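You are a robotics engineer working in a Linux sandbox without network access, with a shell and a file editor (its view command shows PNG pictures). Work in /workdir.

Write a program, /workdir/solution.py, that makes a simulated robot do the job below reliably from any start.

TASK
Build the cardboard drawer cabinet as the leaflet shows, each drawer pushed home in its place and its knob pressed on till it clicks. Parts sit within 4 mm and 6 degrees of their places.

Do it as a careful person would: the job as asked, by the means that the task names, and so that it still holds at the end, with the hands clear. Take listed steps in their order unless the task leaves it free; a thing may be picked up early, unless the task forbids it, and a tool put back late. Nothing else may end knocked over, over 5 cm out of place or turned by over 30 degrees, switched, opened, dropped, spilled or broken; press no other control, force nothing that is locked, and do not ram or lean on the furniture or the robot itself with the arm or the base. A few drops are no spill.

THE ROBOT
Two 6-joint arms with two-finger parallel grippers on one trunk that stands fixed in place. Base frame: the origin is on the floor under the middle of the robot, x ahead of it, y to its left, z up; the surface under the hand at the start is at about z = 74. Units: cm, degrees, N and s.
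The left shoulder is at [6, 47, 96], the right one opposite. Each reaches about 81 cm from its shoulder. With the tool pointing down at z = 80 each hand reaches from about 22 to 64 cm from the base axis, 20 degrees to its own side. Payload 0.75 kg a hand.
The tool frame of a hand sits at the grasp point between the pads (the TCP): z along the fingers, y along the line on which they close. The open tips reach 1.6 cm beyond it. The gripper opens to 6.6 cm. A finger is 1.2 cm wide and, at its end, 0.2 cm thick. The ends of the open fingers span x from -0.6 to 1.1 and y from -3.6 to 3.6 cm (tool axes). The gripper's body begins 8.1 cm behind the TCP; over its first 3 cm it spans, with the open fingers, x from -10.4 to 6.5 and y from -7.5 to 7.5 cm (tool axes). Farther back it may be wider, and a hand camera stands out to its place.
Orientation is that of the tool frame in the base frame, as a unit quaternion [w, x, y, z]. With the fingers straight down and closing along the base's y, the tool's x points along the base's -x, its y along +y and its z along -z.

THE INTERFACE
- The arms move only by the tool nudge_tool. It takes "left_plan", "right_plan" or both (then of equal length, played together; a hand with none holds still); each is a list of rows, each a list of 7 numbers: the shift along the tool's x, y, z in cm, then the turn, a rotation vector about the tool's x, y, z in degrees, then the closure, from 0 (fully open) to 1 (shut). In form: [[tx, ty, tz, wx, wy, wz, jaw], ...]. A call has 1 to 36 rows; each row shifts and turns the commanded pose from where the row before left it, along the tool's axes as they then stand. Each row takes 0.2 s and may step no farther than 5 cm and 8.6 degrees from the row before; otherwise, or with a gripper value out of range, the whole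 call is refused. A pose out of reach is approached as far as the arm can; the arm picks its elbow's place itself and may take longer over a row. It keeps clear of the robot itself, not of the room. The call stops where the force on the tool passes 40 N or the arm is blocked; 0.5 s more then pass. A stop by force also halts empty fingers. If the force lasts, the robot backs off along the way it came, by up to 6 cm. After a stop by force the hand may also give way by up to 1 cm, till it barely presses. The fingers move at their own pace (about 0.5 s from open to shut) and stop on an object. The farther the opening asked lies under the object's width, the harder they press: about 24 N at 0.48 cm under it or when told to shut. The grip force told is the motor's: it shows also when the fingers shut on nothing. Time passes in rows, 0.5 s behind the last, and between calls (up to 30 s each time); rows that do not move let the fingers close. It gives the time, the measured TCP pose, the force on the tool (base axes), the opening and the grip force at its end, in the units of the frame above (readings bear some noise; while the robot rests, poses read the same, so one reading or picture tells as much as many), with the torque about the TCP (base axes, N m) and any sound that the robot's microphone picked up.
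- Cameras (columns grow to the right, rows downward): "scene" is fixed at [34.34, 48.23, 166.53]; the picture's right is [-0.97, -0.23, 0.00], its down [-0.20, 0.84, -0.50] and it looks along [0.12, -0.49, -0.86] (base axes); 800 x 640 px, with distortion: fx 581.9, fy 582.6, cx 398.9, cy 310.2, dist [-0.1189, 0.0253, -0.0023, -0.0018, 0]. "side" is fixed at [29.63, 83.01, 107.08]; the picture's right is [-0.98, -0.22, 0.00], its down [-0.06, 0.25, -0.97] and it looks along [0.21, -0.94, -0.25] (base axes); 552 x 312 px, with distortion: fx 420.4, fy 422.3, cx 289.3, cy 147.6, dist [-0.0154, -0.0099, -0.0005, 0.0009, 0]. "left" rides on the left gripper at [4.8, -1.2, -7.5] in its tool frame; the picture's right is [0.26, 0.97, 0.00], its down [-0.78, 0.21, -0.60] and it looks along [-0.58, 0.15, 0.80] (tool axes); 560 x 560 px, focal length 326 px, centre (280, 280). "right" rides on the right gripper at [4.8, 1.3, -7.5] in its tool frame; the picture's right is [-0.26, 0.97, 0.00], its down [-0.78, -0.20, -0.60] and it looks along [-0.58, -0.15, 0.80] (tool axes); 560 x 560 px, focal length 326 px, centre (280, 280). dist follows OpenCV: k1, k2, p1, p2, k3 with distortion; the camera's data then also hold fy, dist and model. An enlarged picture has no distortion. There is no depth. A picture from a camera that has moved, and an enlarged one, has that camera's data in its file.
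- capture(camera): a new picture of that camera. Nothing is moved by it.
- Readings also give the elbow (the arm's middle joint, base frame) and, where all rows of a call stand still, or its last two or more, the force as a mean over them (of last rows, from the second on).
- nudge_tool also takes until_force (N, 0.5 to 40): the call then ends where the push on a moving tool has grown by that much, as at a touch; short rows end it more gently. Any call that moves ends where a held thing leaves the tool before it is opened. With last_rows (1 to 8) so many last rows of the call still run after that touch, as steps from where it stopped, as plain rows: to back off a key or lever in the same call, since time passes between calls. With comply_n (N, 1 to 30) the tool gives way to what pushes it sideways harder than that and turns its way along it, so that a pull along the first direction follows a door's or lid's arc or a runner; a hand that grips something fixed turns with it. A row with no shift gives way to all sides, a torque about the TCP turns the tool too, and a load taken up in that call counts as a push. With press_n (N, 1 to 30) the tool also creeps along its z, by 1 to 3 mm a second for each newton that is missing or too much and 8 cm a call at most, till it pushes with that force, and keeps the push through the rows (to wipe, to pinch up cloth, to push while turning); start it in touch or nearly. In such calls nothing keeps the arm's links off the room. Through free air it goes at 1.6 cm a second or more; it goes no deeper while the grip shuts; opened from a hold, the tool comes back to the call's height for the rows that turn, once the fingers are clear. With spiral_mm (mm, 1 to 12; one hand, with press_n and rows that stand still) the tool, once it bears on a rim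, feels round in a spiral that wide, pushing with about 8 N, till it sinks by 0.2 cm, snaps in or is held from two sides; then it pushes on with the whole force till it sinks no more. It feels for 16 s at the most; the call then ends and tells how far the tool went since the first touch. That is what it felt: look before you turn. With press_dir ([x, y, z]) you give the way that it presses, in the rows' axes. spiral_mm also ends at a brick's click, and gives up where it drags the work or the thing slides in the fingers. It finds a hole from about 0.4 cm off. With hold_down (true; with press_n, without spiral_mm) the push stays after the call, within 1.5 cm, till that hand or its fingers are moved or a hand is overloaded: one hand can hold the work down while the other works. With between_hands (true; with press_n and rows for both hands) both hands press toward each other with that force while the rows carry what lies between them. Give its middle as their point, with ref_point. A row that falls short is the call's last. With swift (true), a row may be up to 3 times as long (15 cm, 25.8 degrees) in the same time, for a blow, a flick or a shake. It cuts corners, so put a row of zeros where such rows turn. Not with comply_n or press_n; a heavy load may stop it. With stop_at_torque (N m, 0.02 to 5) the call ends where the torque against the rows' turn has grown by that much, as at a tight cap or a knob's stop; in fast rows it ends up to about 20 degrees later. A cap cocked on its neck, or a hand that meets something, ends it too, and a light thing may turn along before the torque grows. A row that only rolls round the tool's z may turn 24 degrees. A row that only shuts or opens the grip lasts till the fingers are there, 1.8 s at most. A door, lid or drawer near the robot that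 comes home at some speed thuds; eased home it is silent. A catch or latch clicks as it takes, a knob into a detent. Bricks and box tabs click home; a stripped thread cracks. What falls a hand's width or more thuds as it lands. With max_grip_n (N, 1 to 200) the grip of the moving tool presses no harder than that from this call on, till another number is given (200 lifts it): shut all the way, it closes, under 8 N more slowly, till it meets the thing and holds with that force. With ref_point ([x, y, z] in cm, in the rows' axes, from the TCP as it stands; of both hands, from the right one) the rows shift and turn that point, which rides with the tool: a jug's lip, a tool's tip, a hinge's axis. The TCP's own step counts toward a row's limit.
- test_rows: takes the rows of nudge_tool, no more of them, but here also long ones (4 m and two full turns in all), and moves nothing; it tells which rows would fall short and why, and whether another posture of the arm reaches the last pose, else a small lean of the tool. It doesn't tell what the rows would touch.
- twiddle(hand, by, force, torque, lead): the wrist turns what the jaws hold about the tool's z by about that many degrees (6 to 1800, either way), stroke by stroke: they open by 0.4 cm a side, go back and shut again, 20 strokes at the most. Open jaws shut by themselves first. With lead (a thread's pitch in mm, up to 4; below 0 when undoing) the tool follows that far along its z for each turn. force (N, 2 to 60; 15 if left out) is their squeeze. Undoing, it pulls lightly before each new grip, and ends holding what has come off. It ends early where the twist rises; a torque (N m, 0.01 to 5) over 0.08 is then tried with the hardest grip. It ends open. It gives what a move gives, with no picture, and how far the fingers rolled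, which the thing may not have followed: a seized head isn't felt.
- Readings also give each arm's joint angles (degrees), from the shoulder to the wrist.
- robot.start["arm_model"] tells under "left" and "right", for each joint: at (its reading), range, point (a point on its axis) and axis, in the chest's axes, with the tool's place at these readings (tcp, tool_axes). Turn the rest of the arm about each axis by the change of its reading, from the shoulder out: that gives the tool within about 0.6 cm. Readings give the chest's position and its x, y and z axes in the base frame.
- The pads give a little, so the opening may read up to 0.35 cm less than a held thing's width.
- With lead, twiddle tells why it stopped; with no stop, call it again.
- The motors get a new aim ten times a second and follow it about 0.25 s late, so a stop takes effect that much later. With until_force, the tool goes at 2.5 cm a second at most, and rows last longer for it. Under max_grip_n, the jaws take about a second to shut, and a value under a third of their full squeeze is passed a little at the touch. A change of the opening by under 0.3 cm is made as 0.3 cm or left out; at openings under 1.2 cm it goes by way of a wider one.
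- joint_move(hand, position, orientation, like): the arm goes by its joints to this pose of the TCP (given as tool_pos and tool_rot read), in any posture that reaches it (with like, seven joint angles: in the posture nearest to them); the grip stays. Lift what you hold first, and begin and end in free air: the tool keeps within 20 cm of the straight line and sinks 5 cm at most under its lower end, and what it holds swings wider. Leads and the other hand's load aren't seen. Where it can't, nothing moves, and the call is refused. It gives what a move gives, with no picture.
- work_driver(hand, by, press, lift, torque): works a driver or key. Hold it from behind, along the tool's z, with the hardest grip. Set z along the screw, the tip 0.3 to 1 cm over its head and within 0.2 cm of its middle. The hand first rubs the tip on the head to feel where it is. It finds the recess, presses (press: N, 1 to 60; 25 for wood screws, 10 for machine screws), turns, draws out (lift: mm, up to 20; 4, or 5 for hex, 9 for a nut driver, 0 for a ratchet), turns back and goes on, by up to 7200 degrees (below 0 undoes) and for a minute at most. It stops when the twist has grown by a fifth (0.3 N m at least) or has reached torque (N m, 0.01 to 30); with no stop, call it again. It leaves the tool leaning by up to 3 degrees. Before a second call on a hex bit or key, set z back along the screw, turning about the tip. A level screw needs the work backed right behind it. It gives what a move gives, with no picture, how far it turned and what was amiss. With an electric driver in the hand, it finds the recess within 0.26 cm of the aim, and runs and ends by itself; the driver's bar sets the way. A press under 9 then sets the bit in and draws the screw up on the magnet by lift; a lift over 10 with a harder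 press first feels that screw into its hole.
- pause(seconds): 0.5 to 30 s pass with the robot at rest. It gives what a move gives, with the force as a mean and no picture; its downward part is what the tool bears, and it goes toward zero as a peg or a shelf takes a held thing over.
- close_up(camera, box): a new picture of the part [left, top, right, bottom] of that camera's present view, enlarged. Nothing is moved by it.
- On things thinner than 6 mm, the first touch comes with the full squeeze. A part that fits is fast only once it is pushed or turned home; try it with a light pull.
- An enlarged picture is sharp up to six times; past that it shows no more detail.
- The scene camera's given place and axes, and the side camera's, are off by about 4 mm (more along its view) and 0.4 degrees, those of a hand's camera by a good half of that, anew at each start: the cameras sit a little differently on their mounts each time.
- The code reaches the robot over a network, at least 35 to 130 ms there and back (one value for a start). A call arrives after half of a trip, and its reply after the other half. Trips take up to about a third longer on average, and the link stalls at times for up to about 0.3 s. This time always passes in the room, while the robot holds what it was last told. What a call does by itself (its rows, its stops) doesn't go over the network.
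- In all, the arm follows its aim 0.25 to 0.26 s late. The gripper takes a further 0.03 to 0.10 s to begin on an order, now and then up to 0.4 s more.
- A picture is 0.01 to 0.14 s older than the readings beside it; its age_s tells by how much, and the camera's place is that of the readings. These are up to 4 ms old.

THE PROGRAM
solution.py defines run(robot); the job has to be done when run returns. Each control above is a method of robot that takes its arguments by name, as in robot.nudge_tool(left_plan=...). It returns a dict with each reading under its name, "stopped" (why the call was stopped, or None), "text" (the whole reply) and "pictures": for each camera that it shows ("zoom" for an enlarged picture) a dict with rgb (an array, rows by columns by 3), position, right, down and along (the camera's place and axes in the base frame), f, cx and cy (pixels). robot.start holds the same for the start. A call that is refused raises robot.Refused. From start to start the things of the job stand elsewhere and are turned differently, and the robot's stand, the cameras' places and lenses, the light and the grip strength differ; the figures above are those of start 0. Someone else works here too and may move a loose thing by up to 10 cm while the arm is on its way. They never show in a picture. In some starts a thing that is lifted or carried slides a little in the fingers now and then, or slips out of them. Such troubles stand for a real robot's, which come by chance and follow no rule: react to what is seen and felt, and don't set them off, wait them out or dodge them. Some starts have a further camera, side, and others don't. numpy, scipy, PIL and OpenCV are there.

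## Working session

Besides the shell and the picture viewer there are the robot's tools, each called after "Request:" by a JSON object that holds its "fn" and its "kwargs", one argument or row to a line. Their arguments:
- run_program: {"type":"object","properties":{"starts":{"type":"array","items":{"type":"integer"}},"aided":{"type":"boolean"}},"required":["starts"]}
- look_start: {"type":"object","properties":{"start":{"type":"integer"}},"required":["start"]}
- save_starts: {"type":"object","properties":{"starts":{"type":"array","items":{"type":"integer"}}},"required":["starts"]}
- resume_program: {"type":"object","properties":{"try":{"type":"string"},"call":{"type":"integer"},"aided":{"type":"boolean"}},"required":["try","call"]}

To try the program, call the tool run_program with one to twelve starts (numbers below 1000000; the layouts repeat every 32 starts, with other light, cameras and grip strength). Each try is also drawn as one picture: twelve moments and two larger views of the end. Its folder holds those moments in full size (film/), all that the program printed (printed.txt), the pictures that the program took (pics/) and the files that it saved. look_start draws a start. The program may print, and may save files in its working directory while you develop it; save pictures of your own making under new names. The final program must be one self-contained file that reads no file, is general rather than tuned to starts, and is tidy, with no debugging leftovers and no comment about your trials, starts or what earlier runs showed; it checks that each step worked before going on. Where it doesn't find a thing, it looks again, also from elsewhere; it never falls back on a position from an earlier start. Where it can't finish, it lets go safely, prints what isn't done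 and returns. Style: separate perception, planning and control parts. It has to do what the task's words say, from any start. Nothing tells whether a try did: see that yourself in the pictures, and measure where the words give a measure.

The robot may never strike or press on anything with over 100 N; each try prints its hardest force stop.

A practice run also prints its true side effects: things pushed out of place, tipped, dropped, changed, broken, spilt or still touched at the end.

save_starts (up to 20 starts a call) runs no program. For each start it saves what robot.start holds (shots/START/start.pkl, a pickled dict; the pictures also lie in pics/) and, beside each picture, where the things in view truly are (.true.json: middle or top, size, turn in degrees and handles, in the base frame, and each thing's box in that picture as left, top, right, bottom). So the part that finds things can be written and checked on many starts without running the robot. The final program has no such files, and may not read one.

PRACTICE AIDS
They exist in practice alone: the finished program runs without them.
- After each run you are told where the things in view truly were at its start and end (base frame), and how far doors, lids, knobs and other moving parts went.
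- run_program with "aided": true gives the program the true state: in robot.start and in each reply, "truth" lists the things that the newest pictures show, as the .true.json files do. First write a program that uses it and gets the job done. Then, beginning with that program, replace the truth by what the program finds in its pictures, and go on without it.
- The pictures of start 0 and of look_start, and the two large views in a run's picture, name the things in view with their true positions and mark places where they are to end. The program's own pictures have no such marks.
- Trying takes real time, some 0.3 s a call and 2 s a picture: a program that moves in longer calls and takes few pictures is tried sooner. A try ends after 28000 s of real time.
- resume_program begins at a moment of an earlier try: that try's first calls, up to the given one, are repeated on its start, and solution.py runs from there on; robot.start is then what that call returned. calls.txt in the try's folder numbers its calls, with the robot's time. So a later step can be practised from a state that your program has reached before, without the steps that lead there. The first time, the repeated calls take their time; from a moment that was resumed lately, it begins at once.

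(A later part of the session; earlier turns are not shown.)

```bash
cd /workdir; cat src/e2_eyes.py src/d_belief.py
```

```text
from e1_search import *  # dev

# =============================================================================
# Perception, part 5: taking pictures and updating the belief from them
# =============================================================================

WORK_AREA = np.array([[19.0, -68.0], [71.0, 56.0]])


@dataclass
class Sight:
    """What one picture says of a thing: whether enough of it is in view, whether it is there, and the fit."""

    in_view: bool
    found: bool
    fit: Fit
    colour: float = 0.0
    surprise: float = 0.0


def agreement(sights):
    """From 0 to 1, how well a thing fits in all those pictures that it is in."""
    sights = [sight for sight in sights if sight.in_view]
    return sum(s.fit.count * s.fit.support * min(0.5 + s.colour, 1) for s in sights) / max(sum(s.fit.count for s in sights), 1)


class Eyes:
    def __init__(self, link, world):
        self.link, self.world = link, world
        self.gains = {name: [view.gains] for name, view in world.lenses.items()}
        self.fixed = [name for name in world.cameras if name not in world.hands]
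        for side in world.hands:
            self.check_fingers(self.restamp(world.lenses[side]))

    def framing(self, camera, points, margin):
        """The box round the points in the camera's picture, and its share of that picture's width; None if they are out of its sight."""
        lens, seen = self.world.lenses[camera], apply(inverse(self.world.cameras[camera].pose), points)
        pixels = lens.project_distorted(seen)
        if np.mean(lens.inside(pixels) & (seen[:, 2] > 2)) < 0.2:
            return None, 1.0
        low, high = pixels.min(0).clip(0, lens.size), pixels.max(0).clip(0, lens.size)
        share = np.clip(((high - low + 2 * margin * lens.f / seen[:, 2].mean()) / lens.size).max(), 1 / 6, 1)
        half = share * lens.size / 2
        middle = np.clip((low + high) / 2, half, lens.size - half)
        return [int(v) for v in (*np.ceil(middle - half), *np.floor(middle + half))], share

    def shoot(self, camera, points=None, margin=2.0):
        """A new view from the camera, enlarged round the points. A fixed camera gives None if they are out of its sight."""
        world = self.world
        if camera in world.hands:
            self.link.refresh()
        box, share = (None, 1.0) if points is None else self.framing(camera, points, margin)
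        if camera in world.hands and share > 0.5:
            picture = self.link.call("capture", camera=camera)["pictures"][camera]
        elif box is None:
            return None
        else:
            picture = self.link.call("close_up", camera=camera, box=box)["pictures"]["zoom"]
        view = View(picture, camera, self.gains[camera])
        for hand in world.hands.values():
            hand.catch_up()
        return self.restamp(view)

    def shots(self, cameras, things):
        """New views of the things from those of the cameras that have them in sight."""
        points = np.concatenate([apply(thing.pose, thing.shape.vertices) for thing in things])
        return list(filter(None, [self.shoot(camera, points) for camera in dict.fromkeys(cameras)]))

    def restamp(self, view):
        """Gives a view that was just taken the camera's and the arms' poses as they are now believed."""
        view.pose = self.world.cameras[view.camera].pose
        view.arms = [body for hand in self.world.hands.values() for body in hand.bodies()[: 1 if hand.side == view.camera else 4]]
        return view

    def overview(self, cameras, area):
        """Enlarged views from fixed cameras that together cover an area of the table."""
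        (x0, y0), (x1, y1) = area
        cuts = np.linspace(y0, y1, 2 + int((y1 - y0) / 44))
        tiles = [np.mgrid[x0:x1:4j, a:b:4j, TABLE_TOP : TABLE_TOP + 8 : 2j].reshape(3, -1).T for a, b in itertools.pairwise(cuts)]
        return list(filter(None, [self.shoot(camera, tile, 1.0) for camera in cameras for tile in tiles]))

    def blockers(self, view, thing):
        """All else that may hide the thing, in the camera's axes."""
        world = self.world
        others = [other for other in world.things if other is not thing]
        bodies = [(other.shape, other.pose) for other in others if not other.firm]
        back = inverse(view.pose)
        return [(shape, back @ T) for shape, T in bodies + view.arms]

    def sight(self, view, thing, doubt=None):
        """Fits the thing near where it is believed to be (within the given doubt, or the belief's), without changing the belief."""
        belief = self.world.belief
        T, slopes = belief.relative(self.world.cameras[view.camera], thing)
        doubt = (belief.doubt(slopes) if doubt is None else doubt) + carried(spread(0.06, 0.3), pose(-thing.shape.middle))
        blockers = in_the_way(thing.shape, T, self.blockers(self.restamp(view), thing))
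        fit = fit_shape(view, thing.shape, T, doubt, blockers)
        if fit.count < FEWEST_POINTS:
            return Sight(False, False, fit)
        colour = colour_agreement(view, thing.shape, fit.pose, blockers)
        return Sight(True, fit.support > GOOD_SUPPORT and (colour > GOOD_COLOUR or fit.count * (fit.support - GOOD_SUPPORT) > 25), fit, colour)

    def accept(self, view, node, fit, middle, floor=1.0, size_doubt=0.0):
        """Takes in a fit. The doubt about the apparent size, as a share, is one about the distance."""
        belief = self.world.belief
        T, slopes = belief.relative(self.world.cameras[view.camera], node)
        farther = size_doubt * np.pad(middle - inverse(T)[:3, 3], (0, 3))
        noise = floor**2 * carried(spread(0.025, 0.12), pose(-middle)) + np.outer(farther, farther)
        surprise = belief.fuse(slopes, *fit.evidence(T, noise))
        self.restamp(view)
        return surprise

    def check(self, view, thing, doubt=None):
        """Updates the belief if the thing shows where it should."""
        sight = self.sight(view, thing, doubt)
        if sight.found:
            sight.surprise = self.accept(view, thing, sight.fit, thing.shape.middle, size_doubt=0.07 * (thing.kind is KNOB))
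        return sight

    def measure(self, views, thing, leeway):
        """Updates the belief from views of one moment. If the thing fits much better elsewhere within the leeway (a covariance),
        it is taken to have moved there. Returns whether it was found, or None if it is not in view."""
        belief, before = self.world.belief, self.world.belief.save()
        sights = {view: sight for view in views if view.shows(thing) > 0.1 and (sight := self.check(view, thing)).in_view}
        if not sights:
            return None
        if agreement(sights.values()) < 0.43 or any(sight.surprise > 30 or not sight.found for sight in sights.values()):
            bar, best, believed = max(agreement(sights.values()) + 0.1, 0.42), belief.save(), thing.local
            caution = 0.006 * min(400 / sum(sight.fit.count for sight in sights.values()), 1)
            twins = [(other.shape, other.pose) for other in self.world.things if other.kind is thing.kind and other is not thing]
            for first in sorted(sights, key=lambda view: sights[view].fit.support - 0.001 * sights[view].fit.count)[:2]:
                belief.restore(before)
                thing.loosen(leeway)
                allowed = belief.covariance[thing.columns, thing.columns] + spread(0.05, 0.3)
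                again = {view: self.check(view, thing) for view in sorted(sights, key=lambda view: view is not first)}
                again[first] = self.sight(first, thing) if len(again) > 1 else again[first]
                step = step_between(believed, thing.local)
                if agreement(again.values()) > bar + caution * min(step @ np.linalg.solve(allowed, step), 30) and has_room(thing.kind, thing.pose, twins):
                    bar, best, sights = agreement(again.values()), belief.save(), again
            belief.restore(best)
        found = [view for view, sight in sights.items() if sight.found]
        if found and not thing.certain:
            self.tell_apart(found, thing, [sights[view].fit for view in found])
        return bool(found) and agreement(sights.values()) > GOOD_SUPPORT - 0.03

    def tell_apart(self, views, thing, fits):
        """Weighs the fits against the thing's look-alikes, and turns the thing round if one of them is better."""
        shape, leads = thing.shape, 0.0
        doubt = carried(spread(0.15, 1.5), pose(-shape.middle))
        for view, fit in zip(views, fits):
            blockers = in_the_way(shape, fit.pose, self.blockers(self.restamp(view), thing))
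            merits = np.array([fit_shape(view, shape, fit.pose @ move, doubt, blockers).merit for move in [np.eye(4), *thing.kind.lookalikes]])
            leads += merits[1:] - merits[0]
        clear = min(1.1 * shape.radius, 7.0)
        thing.certain = abs(max(leads)) > clear
        if max(leads) > 0.6 * clear:
            thing.shift_by(thing.kind.lookalikes[np.argmax(leads)], doubt)
            for view in views:
                self.check(view, thing)

    def check_fingers(self, view):
        """Learns from the open fingers how the hand's camera sits."""
        hand = self.world.hands[view.camera]
        T, slopes = self.world.belief.relative(self.world.cameras[view.camera], hand)
        fit = fit_shape(view, Shape(finger_tips(hand.arm.opening)), T, self.world.belief.doubt(slopes) + spread(0.03, 0.1))
        if fit.support > 0.35:
            self.accept(view, hand, fit, FINGERTIP, 2.0)

    def look_for(self, models, views, area):
        """Searches the views for the models and adds what is found to the world."""
        world = self.world
        for view in views:
            view.pose = world.cameras[view.camera].pose if view.camera in self.fixed else view.pose
        search = Search(views, world.obstacles())
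        for group in ([model for model in models if model is not KNOB], [model for model in models if model is KNOB]):
            for find in search.find_all(group, *world.table.clip(area)):
                for kind, T in RACKED if find.model is RACK else [(find.model, np.eye(4))]:
                    self.adopt(kind, find.pose @ T, carried(find.covariance, T), find.margin, views)

    def find_cabinet(self, views, area):
        """Searches the views for the plinth with all that is built on it; it is taken not to have been turned round."""
        plinth = self.world.plinth
        parts = [plinth, *self.world.built()]
        model = Model("cabinet", [solid.placed(inverse(plinth.pose) @ part.pose) for part in parts for solid in part.kind.shape.solids], [Z])
        find = Search(views, self.world.obstacles(parts)).find(model, *area)
        if find is not None:
            across = find.pose[:3, 0] * np.sign(find.pose[:3, 0] @ plinth.pose[:3, 0])
            T = flat_pose(*find.pose[:2, 3], TABLE_TOP, heading(across))
            plinth.reset(None, T, resting_doubt(PLINTH, T, 0.6, 2.0))

    def adopt(self, kind, T, covariance, margin, views):
        """Adds a part that was found. What fixed cameras alone have seen of it shares their error."""
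        near = covariance + carried(spread(0.15, 1.0), pose(-kind.shape.middle))
        fixed = all(view.camera in self.fixed for view in views)
        if kind is PLINTH:
            T, near = flat_pose(*T[:2, 3], TABLE_TOP, heading(T[:3, 0])), resting_doubt(kind, T, 0.6, 1.5)
        thing = self.world.add(kind, T, near + resting_doubt(kind, T, 2.0 if fixed else 0.3, 1.0))
        thing.certain = not kind.lookalikes or (margin > min(4 * kind.shape.radius, 14) and kind is not ROOF)
        for view in views if fixed else ():
            self.check(view, thing, near)
from c_edges import *  # dev

# =============================================================================
# Perception, part 2: one Kalman filter for the robot's errors and all poses
# =============================================================================


def spread(shifts, degrees):
    """A covariance of steps from standard deviations in cm and degrees (one number or three each)."""
    return np.diag(np.concatenate([np.broadcast_to(shifts, 3), np.broadcast_to(degrees, 3) * DEG]) ** 2)


def carried(covariance, T):
    """A covariance of steps along the axes of A, as one along the axes of A @ T."""
    return step_map(T) @ covariance @ step_map(T).T


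class Belief:
    """The joint covariance of small corrections to all members; each member has six."""

    def __init__(self):
        self.members, self.covariance = [], np.zeros((0, 0))

    def enrol(self, member):
        self.members.append(member)
        self.covariance = np.pad(self.covariance, (0, 6))
        return slice(len(self.covariance) - 6, len(self.covariance))

    def restart(self, columns, covariance):
        self.fade(columns, 0.0, covariance)

    def fade(self, columns, kept, added):
        self.covariance[columns] *= kept
        self.covariance[:, columns] *= kept
        self.covariance[columns, columns] += added

    def save(self):
        return self.covariance.copy(), [dict(vars(member)) for member in self.members]

    def restore(self, saved):
        self.covariance = saved[0].copy()
        for member, values in zip(self.members, saved[1]):
            vars(member).update(values)

    def relative(self, observer, target):
        """The target's pose in the observer's axes, and how the corrections step it."""
        (A, slopes_a), (B, slopes_b) = observer.locate(), target.locate()
        T = inverse(A) @ B
        return T, slopes_b - step_map(T) @ slopes_a

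    def doubt(self, slopes):
        return slopes @ self.covariance @ slopes.T

    def fuse(self, slopes, information, pull):
        """Takes in evidence on a step (its information and its pull at zero); surprising evidence counts less."""
        doubt = self.doubt(slopes)
        surprise = pull @ np.linalg.pinv(information + information @ doubt @ information, 1e-9, hermitian=True) @ pull
        weight = min(1.0, 16 / max(surprise, 1e-9)) ** 2
        gain = self.covariance @ slopes.T @ np.linalg.inv(np.eye(6) + weight * information @ doubt) * weight
        self.covariance -= gain @ information @ slopes @ self.covariance
        self.covariance = (self.covariance + self.covariance.T) / 2
        for member, step in zip(self.members, (gain @ pull).reshape(-1, 6)):
            member.correct(step)
        return surprise


class Node:
    """Something with an uncertain pose in the axes of its parent (None for the base frame)."""

    def __init__(self, belief, parent, local, covariance):
        self.belief, self.columns = belief, belief.enrol(self)
        self.reset(parent, local, covariance)

    def reset(self, parent, local, covariance):
        self.parent, self.local = parent, local
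        self.belief.restart(self.columns, covariance)

    def loosen(self, covariance):
        self.belief.fade(self.columns, 1.0, covariance)

    def correct(self, step):
        self.local = moved(self.local, step)

    def locate(self):
        slopes = np.zeros((6, len(self.belief.covariance)))
        slopes[:, self.columns] = np.eye(6)
        if self.parent is None:
            return self.local, slopes
        T, above = self.parent.locate()
        return T @ self.local, slopes + step_map(self.local) @ above

    @property
    def pose(self):
        return self.local if self.parent is None else self.parent.pose @ self.local


class Linkage:
    """Where an arm's joints put its tool, given that each of them reads wrong by an unknown angle."""

    def __init__(self, belief, arm):
        self.belief, self.arm, self.columns = belief, arm, belief.enrol(self)
        self.offsets = np.zeros(6)
        belief.restart(self.columns, np.diag(np.array([0.9, 0.6, 0.6, 1.8, 1.0, 3.5]) ** 2) * DEG**2)

    def correct(self, step):
        self.offsets = self.offsets + step

    def locate(self):
        slopes = np.zeros((6, len(self.belief.covariance)))
        slopes[:, self.columns] = self.arm.kinematics.jacobian(self.arm.q + self.offsets)
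        return self.pose, slopes

    @property
    def pose(self):
        return self.arm.kinematics.tool(self.arm.q + self.offsets)


class Hand(Node):
    """The true tool frame. Beyond the joints' offsets it wanders a little as the arm moves."""

    WANDER = spread(0.13, 0.3)

    def __init__(self, belief, arm):
        super().__init__(belief, Linkage(belief, arm), np.eye(4), self.WANDER)
        self.arm, self.side, self.last = arm, arm.side, arm.q
        self.load, self.grasp, self.slack = None, None, 0.0

    def catch_up(self):
        travel, self.last = np.abs(self.arm.q - self.last).sum(), self.arm.q
        kept = math.exp(-travel / (90 * DEG))
        self.local = blend(np.eye(4), self.local, kept)
        self.belief.fade(self.columns, kept, (1 - kept**2) * self.WANDER)
        self.belief.fade(self.parent.columns, 1.0, np.eye(6) * min(travel, 2.0) * (0.015 * DEG) ** 2)

    @property
    def angles(self):
        return self.arm.q + self.parent.offsets

    def reading_for(self, T, like):
        """What the joints have to read for the true tool to be at T."""
        return self.arm.kinematics.nearest(T @ inverse(self.local), like + self.parent.offsets) - self.parent.offsets

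    def bodies(self):
        return self.arm.kinematics.bodies(self.angles, self.arm.opening)


class Thing(Node):
    """A part of the kit. It lies loose (no parent), is held (a hand) or is built in (the part that it sits on).
    A firm part is measured as a piece of its parent's shape."""

    def __init__(self, belief, kind, T, covariance):
        super().__init__(belief, None, T, covariance)
        self.kind, self.shape, self.place, self.firm = kind, kind.shape, None, False
        self.certain, self.misses = True, 0

    def shift_by(self, move, added):
        """Takes the thing to lie at a pose that is given in its own axes."""
        self.reset(self.parent, self.local @ move, carried(self.belief.covariance[self.columns, self.columns], move) + added)

    def detach(self, parent, covariance):
        """Leaves the thing where it is, but from now on with another parent."""
        self.reset(parent, self.pose if parent is None else inverse(parent.pose) @ self.pose, covariance)

    @property
    def middle(self):
        return apply(self.pose, self.shape.middle)

    @property
    def loose(self):
        return self.parent is None


def resting_doubt(kind, T, sideways, yaw, height=0.05, tilt=0.3):
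    """The covariance for a part that rests at T."""
    level = pose(apply(T, kind.shape.middle))
    return carried(spread((sideways, sideways, height), (tilt, tilt, yaw)), inverse(level) @ T)


def grip_doubt(thing, slide, swing, skew=0.8):
    """The covariance for a held part: it may slide and swing between the pads, but hardly skew."""
    return carried(spread((slide, 0.04, slide), (skew, swing, skew)), pose(-FINGERTIP) @ thing.local)


def play_of(thing):
    """The covariance for a part in its place: the back can lean in its slot, and the others can slide."""
    if thing.kind is BACK:
        return carried(spread((0.05, 0.02, 0.01), (2.5, 0.03, 0.1)), shift(0, -BACK_LINE, -LOWER_FLOOR) @ thing.local)
    if thing.kind in (DECK, ROOF):
        return spread((0.05, 0.2, 0.02), (0.1, 0.1, 0.2))
    return carried(spread((0.1, 0.25, 0.02), (0.1, 0.1, 1.0)), pose(-thing.shape.middle))


def leeway_of(thing):
    """How far a part may have been pushed in its place; the deck and the roof give way with the back."""
    return 4 * play_of(thing) + spread((0, 0.7 * (thing.kind in (DECK, ROOF)), 0), 0)


def offset_of(thing):
    """How far a part's middle lies from its place."""
    return ((thing.local - thing.place.pose) @ pose(thing.shape.middle))[:3, 3]


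def protrusion(drawer):
    """How far a drawer stands out, together with the part that it sits on."""
    return -offset_of(drawer)[1] - (min(offset_of(drawer.parent)[1], 0) if drawer.parent.place else 0)


class World:
    """All that is believed: hands, cameras, parts and the table."""

    def __init__(self, arms, start):
        self.belief = Belief()
        self.hands = {side: Hand(self.belief, arm) for side, arm in arms.items()}
        self.cameras, self.mounts, self.lenses = {}, {}, {}
        for name, picture in start["pictures"].items():
            view = self.lenses[name] = View(picture, name, [])
            if name in self.hands:
                self.mounts[name] = inverse(arms[name].read) @ view.given
                self.cameras[name] = Node(self.belief, self.hands[name], self.mounts[name], spread((0.17, 0.17, 0.25), 0.3))
            else:
                self.cameras[name] = Node(self.belief, None, view.given, spread((0.45, 0.45, 0.9), 0.45))
        self.things, self.plinth, self.table = [], None, None
        self.last_seen, self.lost = {}, []

    def add(self, kind, T, covariance):
        self.things.append(Thing(self.belief, kind, T, covariance))
        if kind is PLINTH:
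            self.plinth = self.things[-1]
        return self.things[-1]

    def forget(self, thing):
        """Drops a part that is not where it was believed to be."""
        self.last_seen[thing.kind] = thing.middle
        if isinstance(thing.parent, Hand):
            thing.parent.load = None
        self.things.remove(thing)
        self.lost.append(thing.kind)

    def loose(self, kind=None):
        return [thing for thing in self.things if thing.loose and kind in (None, thing.kind)]

    def held(self):
        return [hand.load for hand in self.hands.values() if hand.load is not None]

    def missing(self):
        """The kinds of all parts whose whereabouts are not known."""
        kinds = [PLINTH] + [place.kind for place in LEAFLET]
        for thing in self.things:
            kinds.remove(thing.kind)
        return kinds

    def built(self):
        return [thing for thing in self.things if thing.place is not None]

    def frame(self):
        """The parts of the cabinet's frame that can move a little on the plinth."""
        return [thing for thing in self.built() if thing.kind in (BACK, DECK, ROOF)]

    def landmarks(self):
        """Points that move if the cabinet is shoved or racked."""
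        corners = apply(self.plinth.pose, np.array([10 * X, -10 * X]))
        return np.vstack([corners, *(thing.middle for thing in self.frame() if thing.kind is not BACK)])

    def racking(self):
        """How far the roof lies off its place."""
        roof = self.part_at("roof")
        return 0.0 if roof is None else np.linalg.norm(offset_of(roof)[:2])

    def part_at(self, name):
        return next((thing for thing in self.built() if thing.place.name == name), None)

    def host_of(self, place):
        return self.plinth if place.host is None else self.part_at(place.host.name)

    def rebuild(self):
        """Gives each part the shape that it makes with the firm parts on it."""
        for host in self.things:
            firm = [solid.placed(thing.local) for thing in self.things if thing.firm and thing.parent is host for solid in thing.shape.solids]
            host.shape = Shape(host.kind.shape.solids + firm) if firm else host.kind.shape

    def jostle(self, things):
        """Allows for the cabinet having been touched: it may have slid, and its frame and these parts may have moved within their play."""
        self.plinth.loosen(resting_doubt(PLINTH, self.plinth.pose, 0.1, 0.5, 0, 0))
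        for thing in self.built():
            if thing in self.frame() or thing in things:
                thing.reset(thing.parent, thing.local, play_of(thing))

    def obstacles(self, without=()):
        """Each part's own shape and pose."""
        return [(thing.kind.shape, thing.pose) for thing in self.things if thing not in without]
```

```bash
cd /workdir; cat src/b_parts.py src/f_kinematics.py
```

```text
from a_geometry import *  # dev

# =============================================================================
# The kit and the robot's hands: shapes, grasps and the leaflet's steps
# The cabinet's axes: x to the right as seen from its front, y to its back, z up.
# =============================================================================

WOOD, CARD, DRAWER_CARD = (208, 184, 146), (146, 114, 76), (192, 165, 124)
WHITE, ORANGE, TEAL, DARK = (213, 214, 216), (190, 140, 98), (90, 126, 113), (38, 38, 40)
FRONTS = {"blue": (46, 93, 187), "green": (57, 139, 75), "red": (182, 53, 48), "yellow": (232, 191, 44), "white": WHITE}

TABLE_TOP, TRAY_TOP = 74.0, 74.6
FULL_OPENING, FINGERTIP = 6.6, np.array([0.3, 0.0, 1.57])
LOWER_FLOOR, UPPER_FLOOR, WALL_HEIGHT = 2.0, 8.2, 5.6
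LOWER_WALLS, UPPER_WALLS = (-9.6, 0.0, 9.6), (-9.6, -3.2, 3.2, 9.6)
RAIL_SPAN, BACK_LINE, DECK_SHIFT, PEG_LENGTH, RACK_PITCH = (-4.535, 3.63), 4.48, -0.74, 0.72, 3.9
GENTLY = 4.0
HALF_TURNS = [np.eye(4), turn(X, 180), turn(Y, 180), turn(Z, 180)]


def finger_tips(opening):
    """The tapered ends of both fingers."""
    solids = []
    for s in (-1, 1):
        y = opening / 2 + 0.05
        tip = [(-0.17, s * y, 1.57), (0.82, s * y, 1.57), (0.82, s * (y + 0.08), 1.57), (-0.17, s * (y + 0.08), 1.57)]
        root = [(-2.05, s * (y + 0.5), -3.86), (1.9, s * (y + 0.5), -3.86), (2.03, s * (y + 2.08), -3.86), (-2.05, s * (y + 2.08), -3.86)]
        solids.append(loft([tip, root], DARK))
    return solids


@functools.lru_cache(maxsize=200)
def hand_shape(opening):
    """A hand without its own small camera."""
    roots = [box((-2.6, 2.9), (s * (opening / 2 + 0.45), s * (opening / 2 + 2.7)), (-8.1, -3.8), DARK) for s in (-1, 1)]
    body = [box((-2.8, 2.8), (-7.5, 7.5), (-11, -8.1), DARK), box((-3, 3), (-3, 3), (-23, -11), DARK), box((-10.8, -3), (-2.4, 2.4), (-14.5, -9), DARK)]
    return Shape(finger_tips(opening) + roots + body)


CAMERA_SHAPE = Shape([box((2.8, 6.6), (-2.5, 2.5), (-9.8, -6.9), DARK)])
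LINK_SHAPE = Shape([box((-3.4, 3.4), (-3.4, 3.4), (-3, 33), DARK)])


@functools.lru_cache(maxsize=200)
def hand_balls(side, opening):
    """Balls (x, y, z, radius) that enclose a hand; those far from the tips carry a safety margin."""
    balls = []
    for z in (1.45, 1.1, 0.7, 0.2, -0.4, -1.1, -1.9, -2.8, -3.8, -5.0, -6.3, -7.5):
        back = min(1.57 - z, 6.2)
        inner, radius = opening / 2 + 0.06 * back, 0.11 + 0.155 * back
        low, high = -0.4 - 0.34 * back + radius, 0.9 + 0.2 * back + 0.9 * (z < -4) - radius
        balls += [(x, s * (inner + radius), z, radius) for x in np.linspace(low, high, 4 if z > 0 else 3) for s in (-1, 1)]
    body = [(x, y, -9.55, 1.75) for x in (-1.3, 1.3) for y in np.linspace(-6.1, 6.1, 6)]
    body += [(0, 0, -13, 3.0), (0, 0, -16.5, 3.4), (0, 0, -20, 4.0), (-5, 0, -13, 1.8)]
    body += [(x, y, z, 1.8) for x, z in ((-7.1, -11.9), (-9.2, -11.0)) for y in (-1, 1)]
    across = 1.25 if side == "right" else -1.25
    body += [(5.3, across, -8.2, 1.3), (3.6, across, -9, 1.0)]
    return np.vstack([balls, np.array(body) + [0, 0, 0, 0.6]])


@dataclass(eq=False)
class Grasp:
    """The tool's pose in a part's axes, the width between the fingers, their opening before, and how poor a choice it is."""

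    pose: np.ndarray
    width: float
    opening: float
    cost: float
    squeeze: float = 200.0


def pinches(tip, closing, approach, tilts, width, cost=0.0, gap=0.9, rise=0.0, squeeze=200.0, by_corner=False):
    """Grasps with the fingertips at a point and the hand swung about the closing line.
    Tilted tips are lifted off a floor by rise, or have their lower corner at the point."""
    grasps = []
    for tilt, way in itertools.product(tilts, (1, -1)):
        point = np.array(tip) - approach * rise * abs(math.sin(tilt * DEG))
        T = frame(point, rotation(closing * tilt * DEG) @ approach, way * closing)
        T = T @ pose(-FINGERTIP - by_corner * np.clip(1.3 * T[:3, 0] @ approach, -0.45, 0.45) * X)
        grasps.append(Grasp(T, width, min(width + 2 * gap, FULL_OPENING), cost + (tilt / 60) ** 2, squeeze))
    return grasps


class Model:
    """A thing to look for: its shape, the sides that can point up when it rests, and the moves after which it looks much the same."""

    def __init__(self, name, solids, ups, lookalikes=()):
        self.name, self.shape = name, Shape(solids)
        self.rests = [self.resting(unit(up)) for up in ups]
        self.lookalikes = [pose(self.shape.middle) @ move @ pose(-self.shape.middle) for move in lookalikes]
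        points = np.concatenate([np.linspace(a, b, 2 + int(np.linalg.norm(b - a))) for a, b in self.shape.ends])
        self.points = points[np.unique(np.round(points / 0.9), axis=0, return_index=True)[1]]

    def resting(self, up):
        """The pose in which it rests over the origin of a level top."""
        T = inverse(frame(self.shape.middle, up, Y if abs(up[1]) < 0.8 else np.cross(up, X)))
        return shift(z=-apply(T, self.shape.vertices)[:, 2].min()) @ T


class Kind(Model):
    """A sort of part, with its grasps, the turns that leave it the same, and the side that tells it from its look-alikes."""

    def __init__(self, name, solids, grasps, ups, lookalikes=(), telling=Z, symmetries=(np.eye(4),)):
        super().__init__(name, solids, ups, lookalikes)
        self.telling, self.symmetries = telling, list(symmetries)
        self.grasps = [replace(g, pose=S @ g.pose) for g in grasps if self.leaves_room(g) for S in self.symmetries]
        distinct = np.unique([np.round(g.pose, 2).ravel() + 0.0 for g in self.grasps], axis=0, return_index=True)[1]
        self.grasps = [self.grasps[i] for i in sorted(distinct)]
        self.grasp_poses = np.array([g.pose for g in self.grasps])
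        self.grasp_costs = np.array([g.cost for g in self.grasps])
        twins = [np.abs((inverse(S) @ self.grasp_poses)[:, None] - self.grasp_poses).sum((2, 3)).argmin(1) for S in self.symmetries]
        self.twins = {grasp: [(S, self.grasps[twin[i]]) for S, twin in zip(self.symmetries, twins)] for i, grasp in enumerate(self.grasps)}

    def leaves_room(self, grasp):
        balls = hand_balls("right", grasp.opening)
        return np.all(self.shape.clearance(apply(grasp.pose, balls[:, :3])) > balls[:, 3] - 0.05)


def rail(inner, outward, base, height, axis, span):
    """A strip beside a slot, chamfered toward it; a height below 0 hangs down."""
    top, outer = base + height, inner + 0.41 * outward
    outline = [(inner, base), (outer, base), (outer, top), (outer - 0.17 * outward, top), (inner, top - math.copysign(0.38, height))]
    return prism(outline, axis, span, WOOD)


def slots(middles, base, height, axis=1, span=RAIL_SPAN):
    return [rail(middle + 0.335 * s, s, base, height, axis, span) for middle in middles for s in (-1, 1)]


def wall_slots(middles, floor):
    return slots(middles, floor, 1.1) + [rail(-5.045, -1, floor, 0.84, 0, (x - 0.3, x + 0.3)) for x in middles]


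def plinth_kind():
    solids = [box((-10.6, 10.6), (-5.655, 5.655), (0.3, LOWER_FLOOR), WOOD), *wall_slots(LOWER_WALLS, LOWER_FLOOR)]
    solids.append(rail(BACK_LINE + 0.335, 1, LOWER_FLOOR, 1.41, 0, (-10, 10)))
    for s in (-1, 1):
        solids.append(rail(BACK_LINE - 0.335, -1, LOWER_FLOOR, 1.41, 0, (1.3 * s, 8.28 * s)))
        solids.append(rail(10 * s, s, LOWER_FLOOR, 1.1, 1, (BACK_LINE - 0.3, BACK_LINE + 0.3)))
    return Kind("plinth", solids, pinches((0, 0.1, LOWER_FLOOR + 0.08), X, -Z, range(-40, 41, 10), 1.49, rise=0.7), [Z], [turn(Z, 180)])


def panel_kind(name, length, height, places):
    """A wall or the back: x across its thickness, y along it."""
    grasps = []
    for y in places:
        grasps += pinches((0, y, height / 2 - 1.9), X, -Z, range(-60, 61, 15), 0.6, 0.25 * y)
    grasps += pinches((0, length / 2 - 2.2, 0), X, -Y, (-30, 0, 30), 0.6, 1.0)
    if height < FULL_OPENING - 0.6:
        grasps += [g for y in (0, 2.4) for g in pinches((-0.18, y, 0), Z, -X, (-15, 0, 15), height, 2 + 0.3 * y, rise=0.5, squeeze=GENTLY)]
    solids = [fluted(box((-0.3, 0.3), (-length / 2, length / 2), (-height / 2, height / 2), CARD), 2)]
    return Kind(name, solids, grasps, [Z, X], symmetries=HALF_TURNS)


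def deck_kind():
    solids = [fluted(box((-10.5, 10.5), (DECK_SHIFT - 4.8, DECK_SHIFT + 4.8), (0, 0.6), CARD), 1), *wall_slots(UPPER_WALLS, 0.6), *slots(LOWER_WALLS, 0, -0.7)]
    grasps = []
    for x in UPPER_WALLS:
        grasps += pinches((x, DECK_SHIFT, 0.68), X, -Z, range(-45, 46, 15), 1.49, 0.5 * abs(x) - 1.6, rise=0.7)
    for x in LOWER_WALLS:
        grasps += pinches((x, DECK_SHIFT, -0.08), X, Z, (-20, 0, 20), 1.49, 1 + 0.3 * abs(x), rise=0.7)
    for s in (-1, 1):
        grasps += [g for x in (-6.4, 6.4) for g in pinches((x, DECK_SHIFT + 2.8 * s, 0.3), Z, -s * Y, (-30, 0, 30), 0.6, 2.0)]
    return Kind("deck", solids, grasps, [Z, -Z], [turn(Z, 180)])


def roof_kind():
    solids = [fluted(box((-10.6, 10.6), (-5.66, 5.66), (0, 0.6), CARD, ends=WHITE), 1), box((-4.14, 4.14), (-0.67, 0.67), (1.6, 2.65), ORANGE)]
    solids += [box((2.53 * s, 3.46 * s), (-0.53, 0.53), (0.6, 1.6), ORANGE) for s in (-1, 1)]
    solids += slots(UPPER_WALLS, 0, -0.7) + slots([BACK_LINE], 0, -0.7, 0, (-10, 10))
    grasps = pinches((0, 0, 1.45), Y, -Z, range(-60, 61, 10), 1.34)
    for s in (-1, 1):
        grasps += pinches((3.2 * s, -0.5, -0.08), X, Z, (-20, 0, 20), 1.49, 2.0, rise=0.7)
        grasps += pinches((6.4 * s, -3.6, 0.3), Z, Y, (-30, 0, 30), 0.6, 2.5)
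    return Kind("roof", solids, grasps, [Z, (0, 0.35, -1), (0, -0.35, -1)], [turn(Z, 180)], -Z)


def drawer_kind(colour, width):
    """A drawer's origin is at the foot of its peg."""
    half, body = width / 2, width / 2 - 0.47
    rear = [(body, 8.1), (body - 0.3, 8.4), (0.3 - body, 8.4), (-body, 8.1)]
    solids = [box((-half, half), (0, 0.34), (-2.58, 2.58), FRONTS[colour]), prism([(-body, 0.34), (body, 0.34), *rear], 2, (-2.6, -2.35), DRAWER_CARD)]
    solids += [box((s * body, s * (body - 0.25)), (0.34, 8.1), (-2.35, 1.8), DRAWER_CARD) for s in (-1, 1)]
    solids += [prism(rear, 2, (-2.6, 1.8), DRAWER_CARD), lathe([(0.24, 0), (0.24, 0.58), (0.16, PEG_LENGTH)], ORANGE, 10).placed(turn(X, 90))]
    grasps = []
    for roll in range(-60, 91, 30):
        grasps += pinches((0, -0.1, 0), rotation(Y * roll * DEG) @ X, Y, (-40, -30, -15, 0, 15, 30, 40), 0.48, abs(roll) / 150, gap=0.7, by_corner=True)
    grasps += [g for x in (0, -0.3 * width, 0.3 * width) for g in pinches((x, 0.17, 0.9), Y, -Z, (-30, 0, 30), 0.34, 2.0, gap=0.7)]
    grasps += pinches((0, 8.25, 0.2), Y, -Z, (-30, 0, 30), 0.3, 2.0, gap=0.7)
    for s in (-1, 1):
        grasps += pinches((s * (body - 0.125), 4.2, 0.2), X, -Z, range(-45, 46, 15), 0.25, 1.5, gap=0.7)
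        grasps += pinches((s * (body - 1.6), 4.2, -0.4), Z, -s * X, range(-45, 46, 15), 4.4, 4.0, squeeze=GENTLY)
    if width < FULL_OPENING - 0.6:
        for tip, approach in (((0, 4.2, -0.6), Z), ((0, 4.2, -0.2), -Z), ((0, 6.2, -0.4), -Y)):
            grasps += pinches(tip, X, approach, range(-45, 46, 15), 2 * body, 4.0, squeeze=GENTLY)
    lookalikes = [turn(Y, angle) for angle in ((90, 180, 270) if width < FULL_OPENING else (180,))]
    return Kind(colour + " drawer", solids, grasps, [-Y, Z, (0, -0.1, -1), (1, -0.06, 0), (-1, -0.06, 0)], lookalikes)


def knob_kind():
    """A knob's origin is at the mouth of its hole."""
    solids = [lathe([(0.61, 0), (0.61, 0.93)], ORANGE, 16), lathe([(0.86, 0.93), (0.86, 1.65), (0.78, 1.82), (0.61, 1.9)], ORANGE, 16)]
    grasps = []
    for tilt in range(0, 136, 15):
        approach = rotation(X * tilt * DEG) @ -Z
        grasps += pinches(1.3 * Z + 0.75 * approach, X, approach, [0], 1.72, (tilt / 60) ** 2, gap=0.7)
    for tilt in (90, 135, 180):
        approach = rotation(X * tilt * DEG) @ -Z
        grasps += pinches(0.3 * Z + 0.4 * approach, X, approach, [0], 1.22, 2.0, gap=0.7)
    return Kind("knob", solids, grasps, [Z, -Z, Y], [turn(X, 180)], X, [turn(Z, a) for a in range(0, 360, 30)])


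PLINTH, DECK, ROOF, KNOB = plinth_kind(), deck_kind(), roof_kind(), knob_kind()
WALL, BACK = panel_kind("wall", 9.0, WALL_HEIGHT, (0, 1.7, 3.3)), panel_kind("back", 19.8, 11.8, (0, 2.5, 5))
DRAWERS = {colour: drawer_kind(colour, 8.7 if colour in ("blue", "green") else 5.5) for colour in FRONTS}
RACKED = [(WALL, shift(RACK_PITCH * n, 0, WALL_HEIGHT / 2)) for n in range(-3, 4)] + [(BACK, shift(0, 10, 5.9) @ turn(Z, 90))]
RACK = Model("rack", [solid.placed(T) for kind, T in RACKED for solid in kind.shape.solids], [Z], [shift(RACK_PITCH), shift(-RACK_PITCH)])


@dataclass(eq=False)
class Place:
    """Where a part belongs, in the axes of the part that it sits on (the host; None for the plinth).
    Each entry is a way in, as shifts from that pose: where it begins, where to look, the last point in free air, and where the hand lets go."""

    name: str
    kind: Kind
    pose: np.ndarray
    entries: list
    host: "Place" = None

    @property
    def host_pose(self):
        """The host's pose on the plinth."""
        return np.eye(4) if self.host is None else self.host.host_pose @ self.host.pose


def leaflet():
    """The places in the order of the leaflet's steps."""
    def walls(level, xs, floor, host):
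        entry = [(0, -2.5, 7.0), (0, -0.6, 2.8), (0, -0.08, 1.6), (0, -0.08, 0)]
        return [Place(f"{level} wall {n + 1}", WALL, shift(x, -0.42, floor + WALL_HEIGHT / 2), [entry], host) for n, x in enumerate(xs)]

    def drawer(colour, x, floor, host):
        entries = [[(0, -11.5, 2.5), (0, -10.4, 0.5), (0, -9.5, 0.4), (0, -short, 0.03)] for short in (2.8, 3.9)]
        return Place(colour + " drawer", DRAWERS[colour], shift(x, RAIL_SPAN[0] - 0.34, floor + 2.6), entries, host)

    back = Place("back", BACK, shift(0, BACK_LINE, LOWER_FLOOR + 5.9) @ turn(Z, 90), [[(0, 0, 5.5), (0, 0, 3.0), (0, 0, 1.8), (0, 0, 0)]])
    deck = Place("deck", DECK, shift(z=UPPER_FLOOR - 0.6), [[(0, -3.0, 5.0), (0, -0.7, 2.3), (0, -0.03, 1.1), (0, -0.03, 0)]])
    roof = Place("roof", ROOF, shift(z=UPPER_FLOOR + WALL_HEIGHT), [[(0, 0, 4.5), (0, 0, 2.3), (0, 0, 1.1), (0, -0.05, 0)]])
    drawers = [drawer(colour, x, LOWER_FLOOR, None) for colour, x in (("blue", -4.8), ("green", 4.8))]
    drawers += [drawer(colour, x, 0.6, deck) for colour, x in (("red", -6.4), ("yellow", 0), ("white", 6.4))]
    entry = [(0, -5.0, 1.0), (0, -2.4, 0), (0, -PEG_LENGTH - 0.35, 0), (0, 0, 0)]
    knobs = [Place(colour + " knob", KNOB, turn(X, 90), [entry], host) for colour, host in zip(FRONTS, drawers)]
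    return [back, *walls("lower", LOWER_WALLS, LOWER_FLOOR, None), deck, *walls("upper", UPPER_WALLS, 0.6, deck), roof, *drawers, *knobs]


LEAFLET = leaflet()
TOWS = [g for x in LOWER_WALLS for g in pinches((x, -0.4, LOWER_FLOOR + 0.08), X, -Z, range(-50, 51, 10), 1.49, rise=0.7)]
PUSHES = pinches((0, 0, 0), X, Y, range(-60, 61, 10), 2.8, gap=0, rise=0.55)
HOLDING_SPOTS = np.array([(x, y, 0.6) for x in (-8.8, -6.4, -3.2, 0, 3.2, 6.4, 8.8) for y in (-3.6, 2.8)])
from b_parts import *  # dev

# =============================================================================
# The arms' kinematics
# Joint angles (radians) count alike for both arms: waist, shoulder, elbow,
# forearm roll, wrist pitch, wrist roll.
# =============================================================================

UPPER_ARM, UPPER_BEND, FOREARM, HAND_LENGTH = 30.594, 11.31 * DEG, 30.0, 19.95
JOINT_LOW = np.array([-120, -95, 24, -168, -100, -170]) * DEG
JOINT_HIGH = np.array([120, 68, 170, 168, 110, 170]) * DEG
TOOL_IN_WRIST = np.array([[0, 0, 1], [0, 1, 0], [-1, 0, 0.0]])


def about(axis, angles):
    """Rotation matrices about the x (0), y (1) or z (2) axis."""
    c, s = np.cos(angles), np.sin(angles)
    i, j = (axis + 1) % 3, (axis + 2) % 3
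    R = np.zeros((*np.shape(angles), 3, 3))
    R[..., axis, axis], R[..., i, i], R[..., j, j], R[..., i, j], R[..., j, i] = 1, c, c, -s, s
    return R


class Kinematics:
    def __init__(self, side, start):
        self.shoulder = np.array(start["chest position"]) + start["arm_model"][side]["point"][1]
        self.signs = np.array([-1, 1, 1, -1, 1, -1]) if side == "left" else np.ones(6)

    def from_reading(self, angles):
        return np.delete(angles, 2) * self.signs * DEG

    def chain(self, q):
        """The tool's pose, and a point on each joint's axis with that axis."""
        q = np.asarray(q, float)
        waist = about(2, q[..., 0])
        lean = q[..., 1] + UPPER_BEND
        elbow = self.shoulder + UPPER_ARM * (waist[..., 0] * np.sin(lean)[..., None] + Z * np.cos(lean)[..., None])
        fore = waist @ about(1, q[..., 1] + q[..., 2] - math.pi / 2)
        wrist = elbow + FOREARM * fore[..., 0]
        rolled = fore @ about(0, q[..., 3])
        pitched = rolled @ about(1, q[..., 4])
        T = np.zeros((*q.shape[:-1], 4, 4))
        T[..., :3, :3], T[..., :3, 3], T[..., 3, 3] = pitched @ about(0, q[..., 5]) @ TOOL_IN_WRIST, wrist + HAND_LENGTH * pitched[..., 0], 1
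        base = np.broadcast_to(self.shoulder, elbow.shape)
        points = np.stack([base, base, elbow, wrist, wrist, wrist], axis=-2)
        axes = np.stack([waist[..., 2], waist[..., 1], waist[..., 1], fore[..., 0], rolled[..., 1], pitched[..., 0]], axis=-2)
        return T, points, axes

    def tool(self, q):
        return self.chain(q)[0]

    def stretch(self, q):
        """How far the wrist is from the waist's axis."""
        return np.linalg.norm((self.chain(q)[1][..., 3, :] - self.shoulder)[..., :2], axis=-1)

    def jacobian(self, q):
        """How each joint steps the tool along the tool's own axes."""
        T, points, axes = self.chain(q)
        return np.vstack([(np.cross(axes, T[:3, 3] - points) @ T[:3, :3]).T, (axes @ T[:3, :3]).T])

    def solve(self, T, flipped=False):
        """Joint angles for tool poses, with the wrist bent down or (flipped) up; nan out of reach."""
        wrist = T[..., :3, 3] - HAND_LENGTH * T[..., :3, 2] - self.shoulder
        out, span = np.hypot(wrist[..., 0], wrist[..., 1]), np.linalg.norm(wrist, axis=-1)
        with np.errstate(invalid="ignore"):
            bend = np.arccos((span**2 - UPPER_ARM**2 - FOREARM**2) / (2 * UPPER_ARM * FOREARM))
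        lean = np.arctan2(out, wrist[..., 2]) - np.arctan2(FOREARM * np.sin(bend), UPPER_ARM + FOREARM * np.cos(bend))
        waist = np.arctan2(wrist[..., 1], wrist[..., 0])
        fore = about(2, waist) @ about(1, lean + bend - math.pi / 2)
        W = np.swapaxes(fore, -1, -2) @ T[..., :3, :3] @ TOOL_IN_WRIST.T
        s = np.where(flipped, -1.0, 1.0)
        roll, spin = np.arctan2(s * W[..., 1, 0], -s * W[..., 2, 0]), np.arctan2(s * W[..., 0, 1], s * W[..., 0, 2])
        return np.stack([waist, lean - UPPER_BEND, bend + UPPER_BEND, roll, s * np.arccos(W[..., 0, 0].clip(-1, 1)), spin], axis=-1)

    def nearest(self, T, like):
        """The solution for one pose that lies nearest to the given angles."""
        both = np.array([self.solve(T), self.solve(T, True)])
        both = like + (both - like + math.pi) % (2 * math.pi) - math.pi
        return both[np.argmin(np.nan_to_num(np.abs(both - like).sum(1), nan=99))]

    def refine(self, q, T, elbow):
        """The angles near the coarsely read q that agree best with the read tool pose and elbow."""
        tool, points, axes = self.chain(q)
        swing = np.cross(axes, points[2] - points).T * [1, 1, 0, 0, 0, 0]
        weights = np.array([1, 1, 1, 8, 8, 8, 0.2, 0.2, 0.2])
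        J = np.vstack([self.jacobian(q), swing]) * weights[:, None]
        miss = np.concatenate([step_between(tool, T), elbow - points[2]]) * weights
        return q + np.linalg.solve(J.T @ J + 16 * np.eye(6), J.T @ miss)

    def bodies(self, q, opening):
        """The shapes of the arm, each with its pose; the hand comes first."""
        T, points, axes = self.chain(q)
        links = [(LINK_SHAPE, frame(a, b - a, axes[1])) for a, b in (points[1:3], points[2:4])]
        return [(hand_shape(round(opening, 1)), T), *links, (CAMERA_SHAPE, T)]
```

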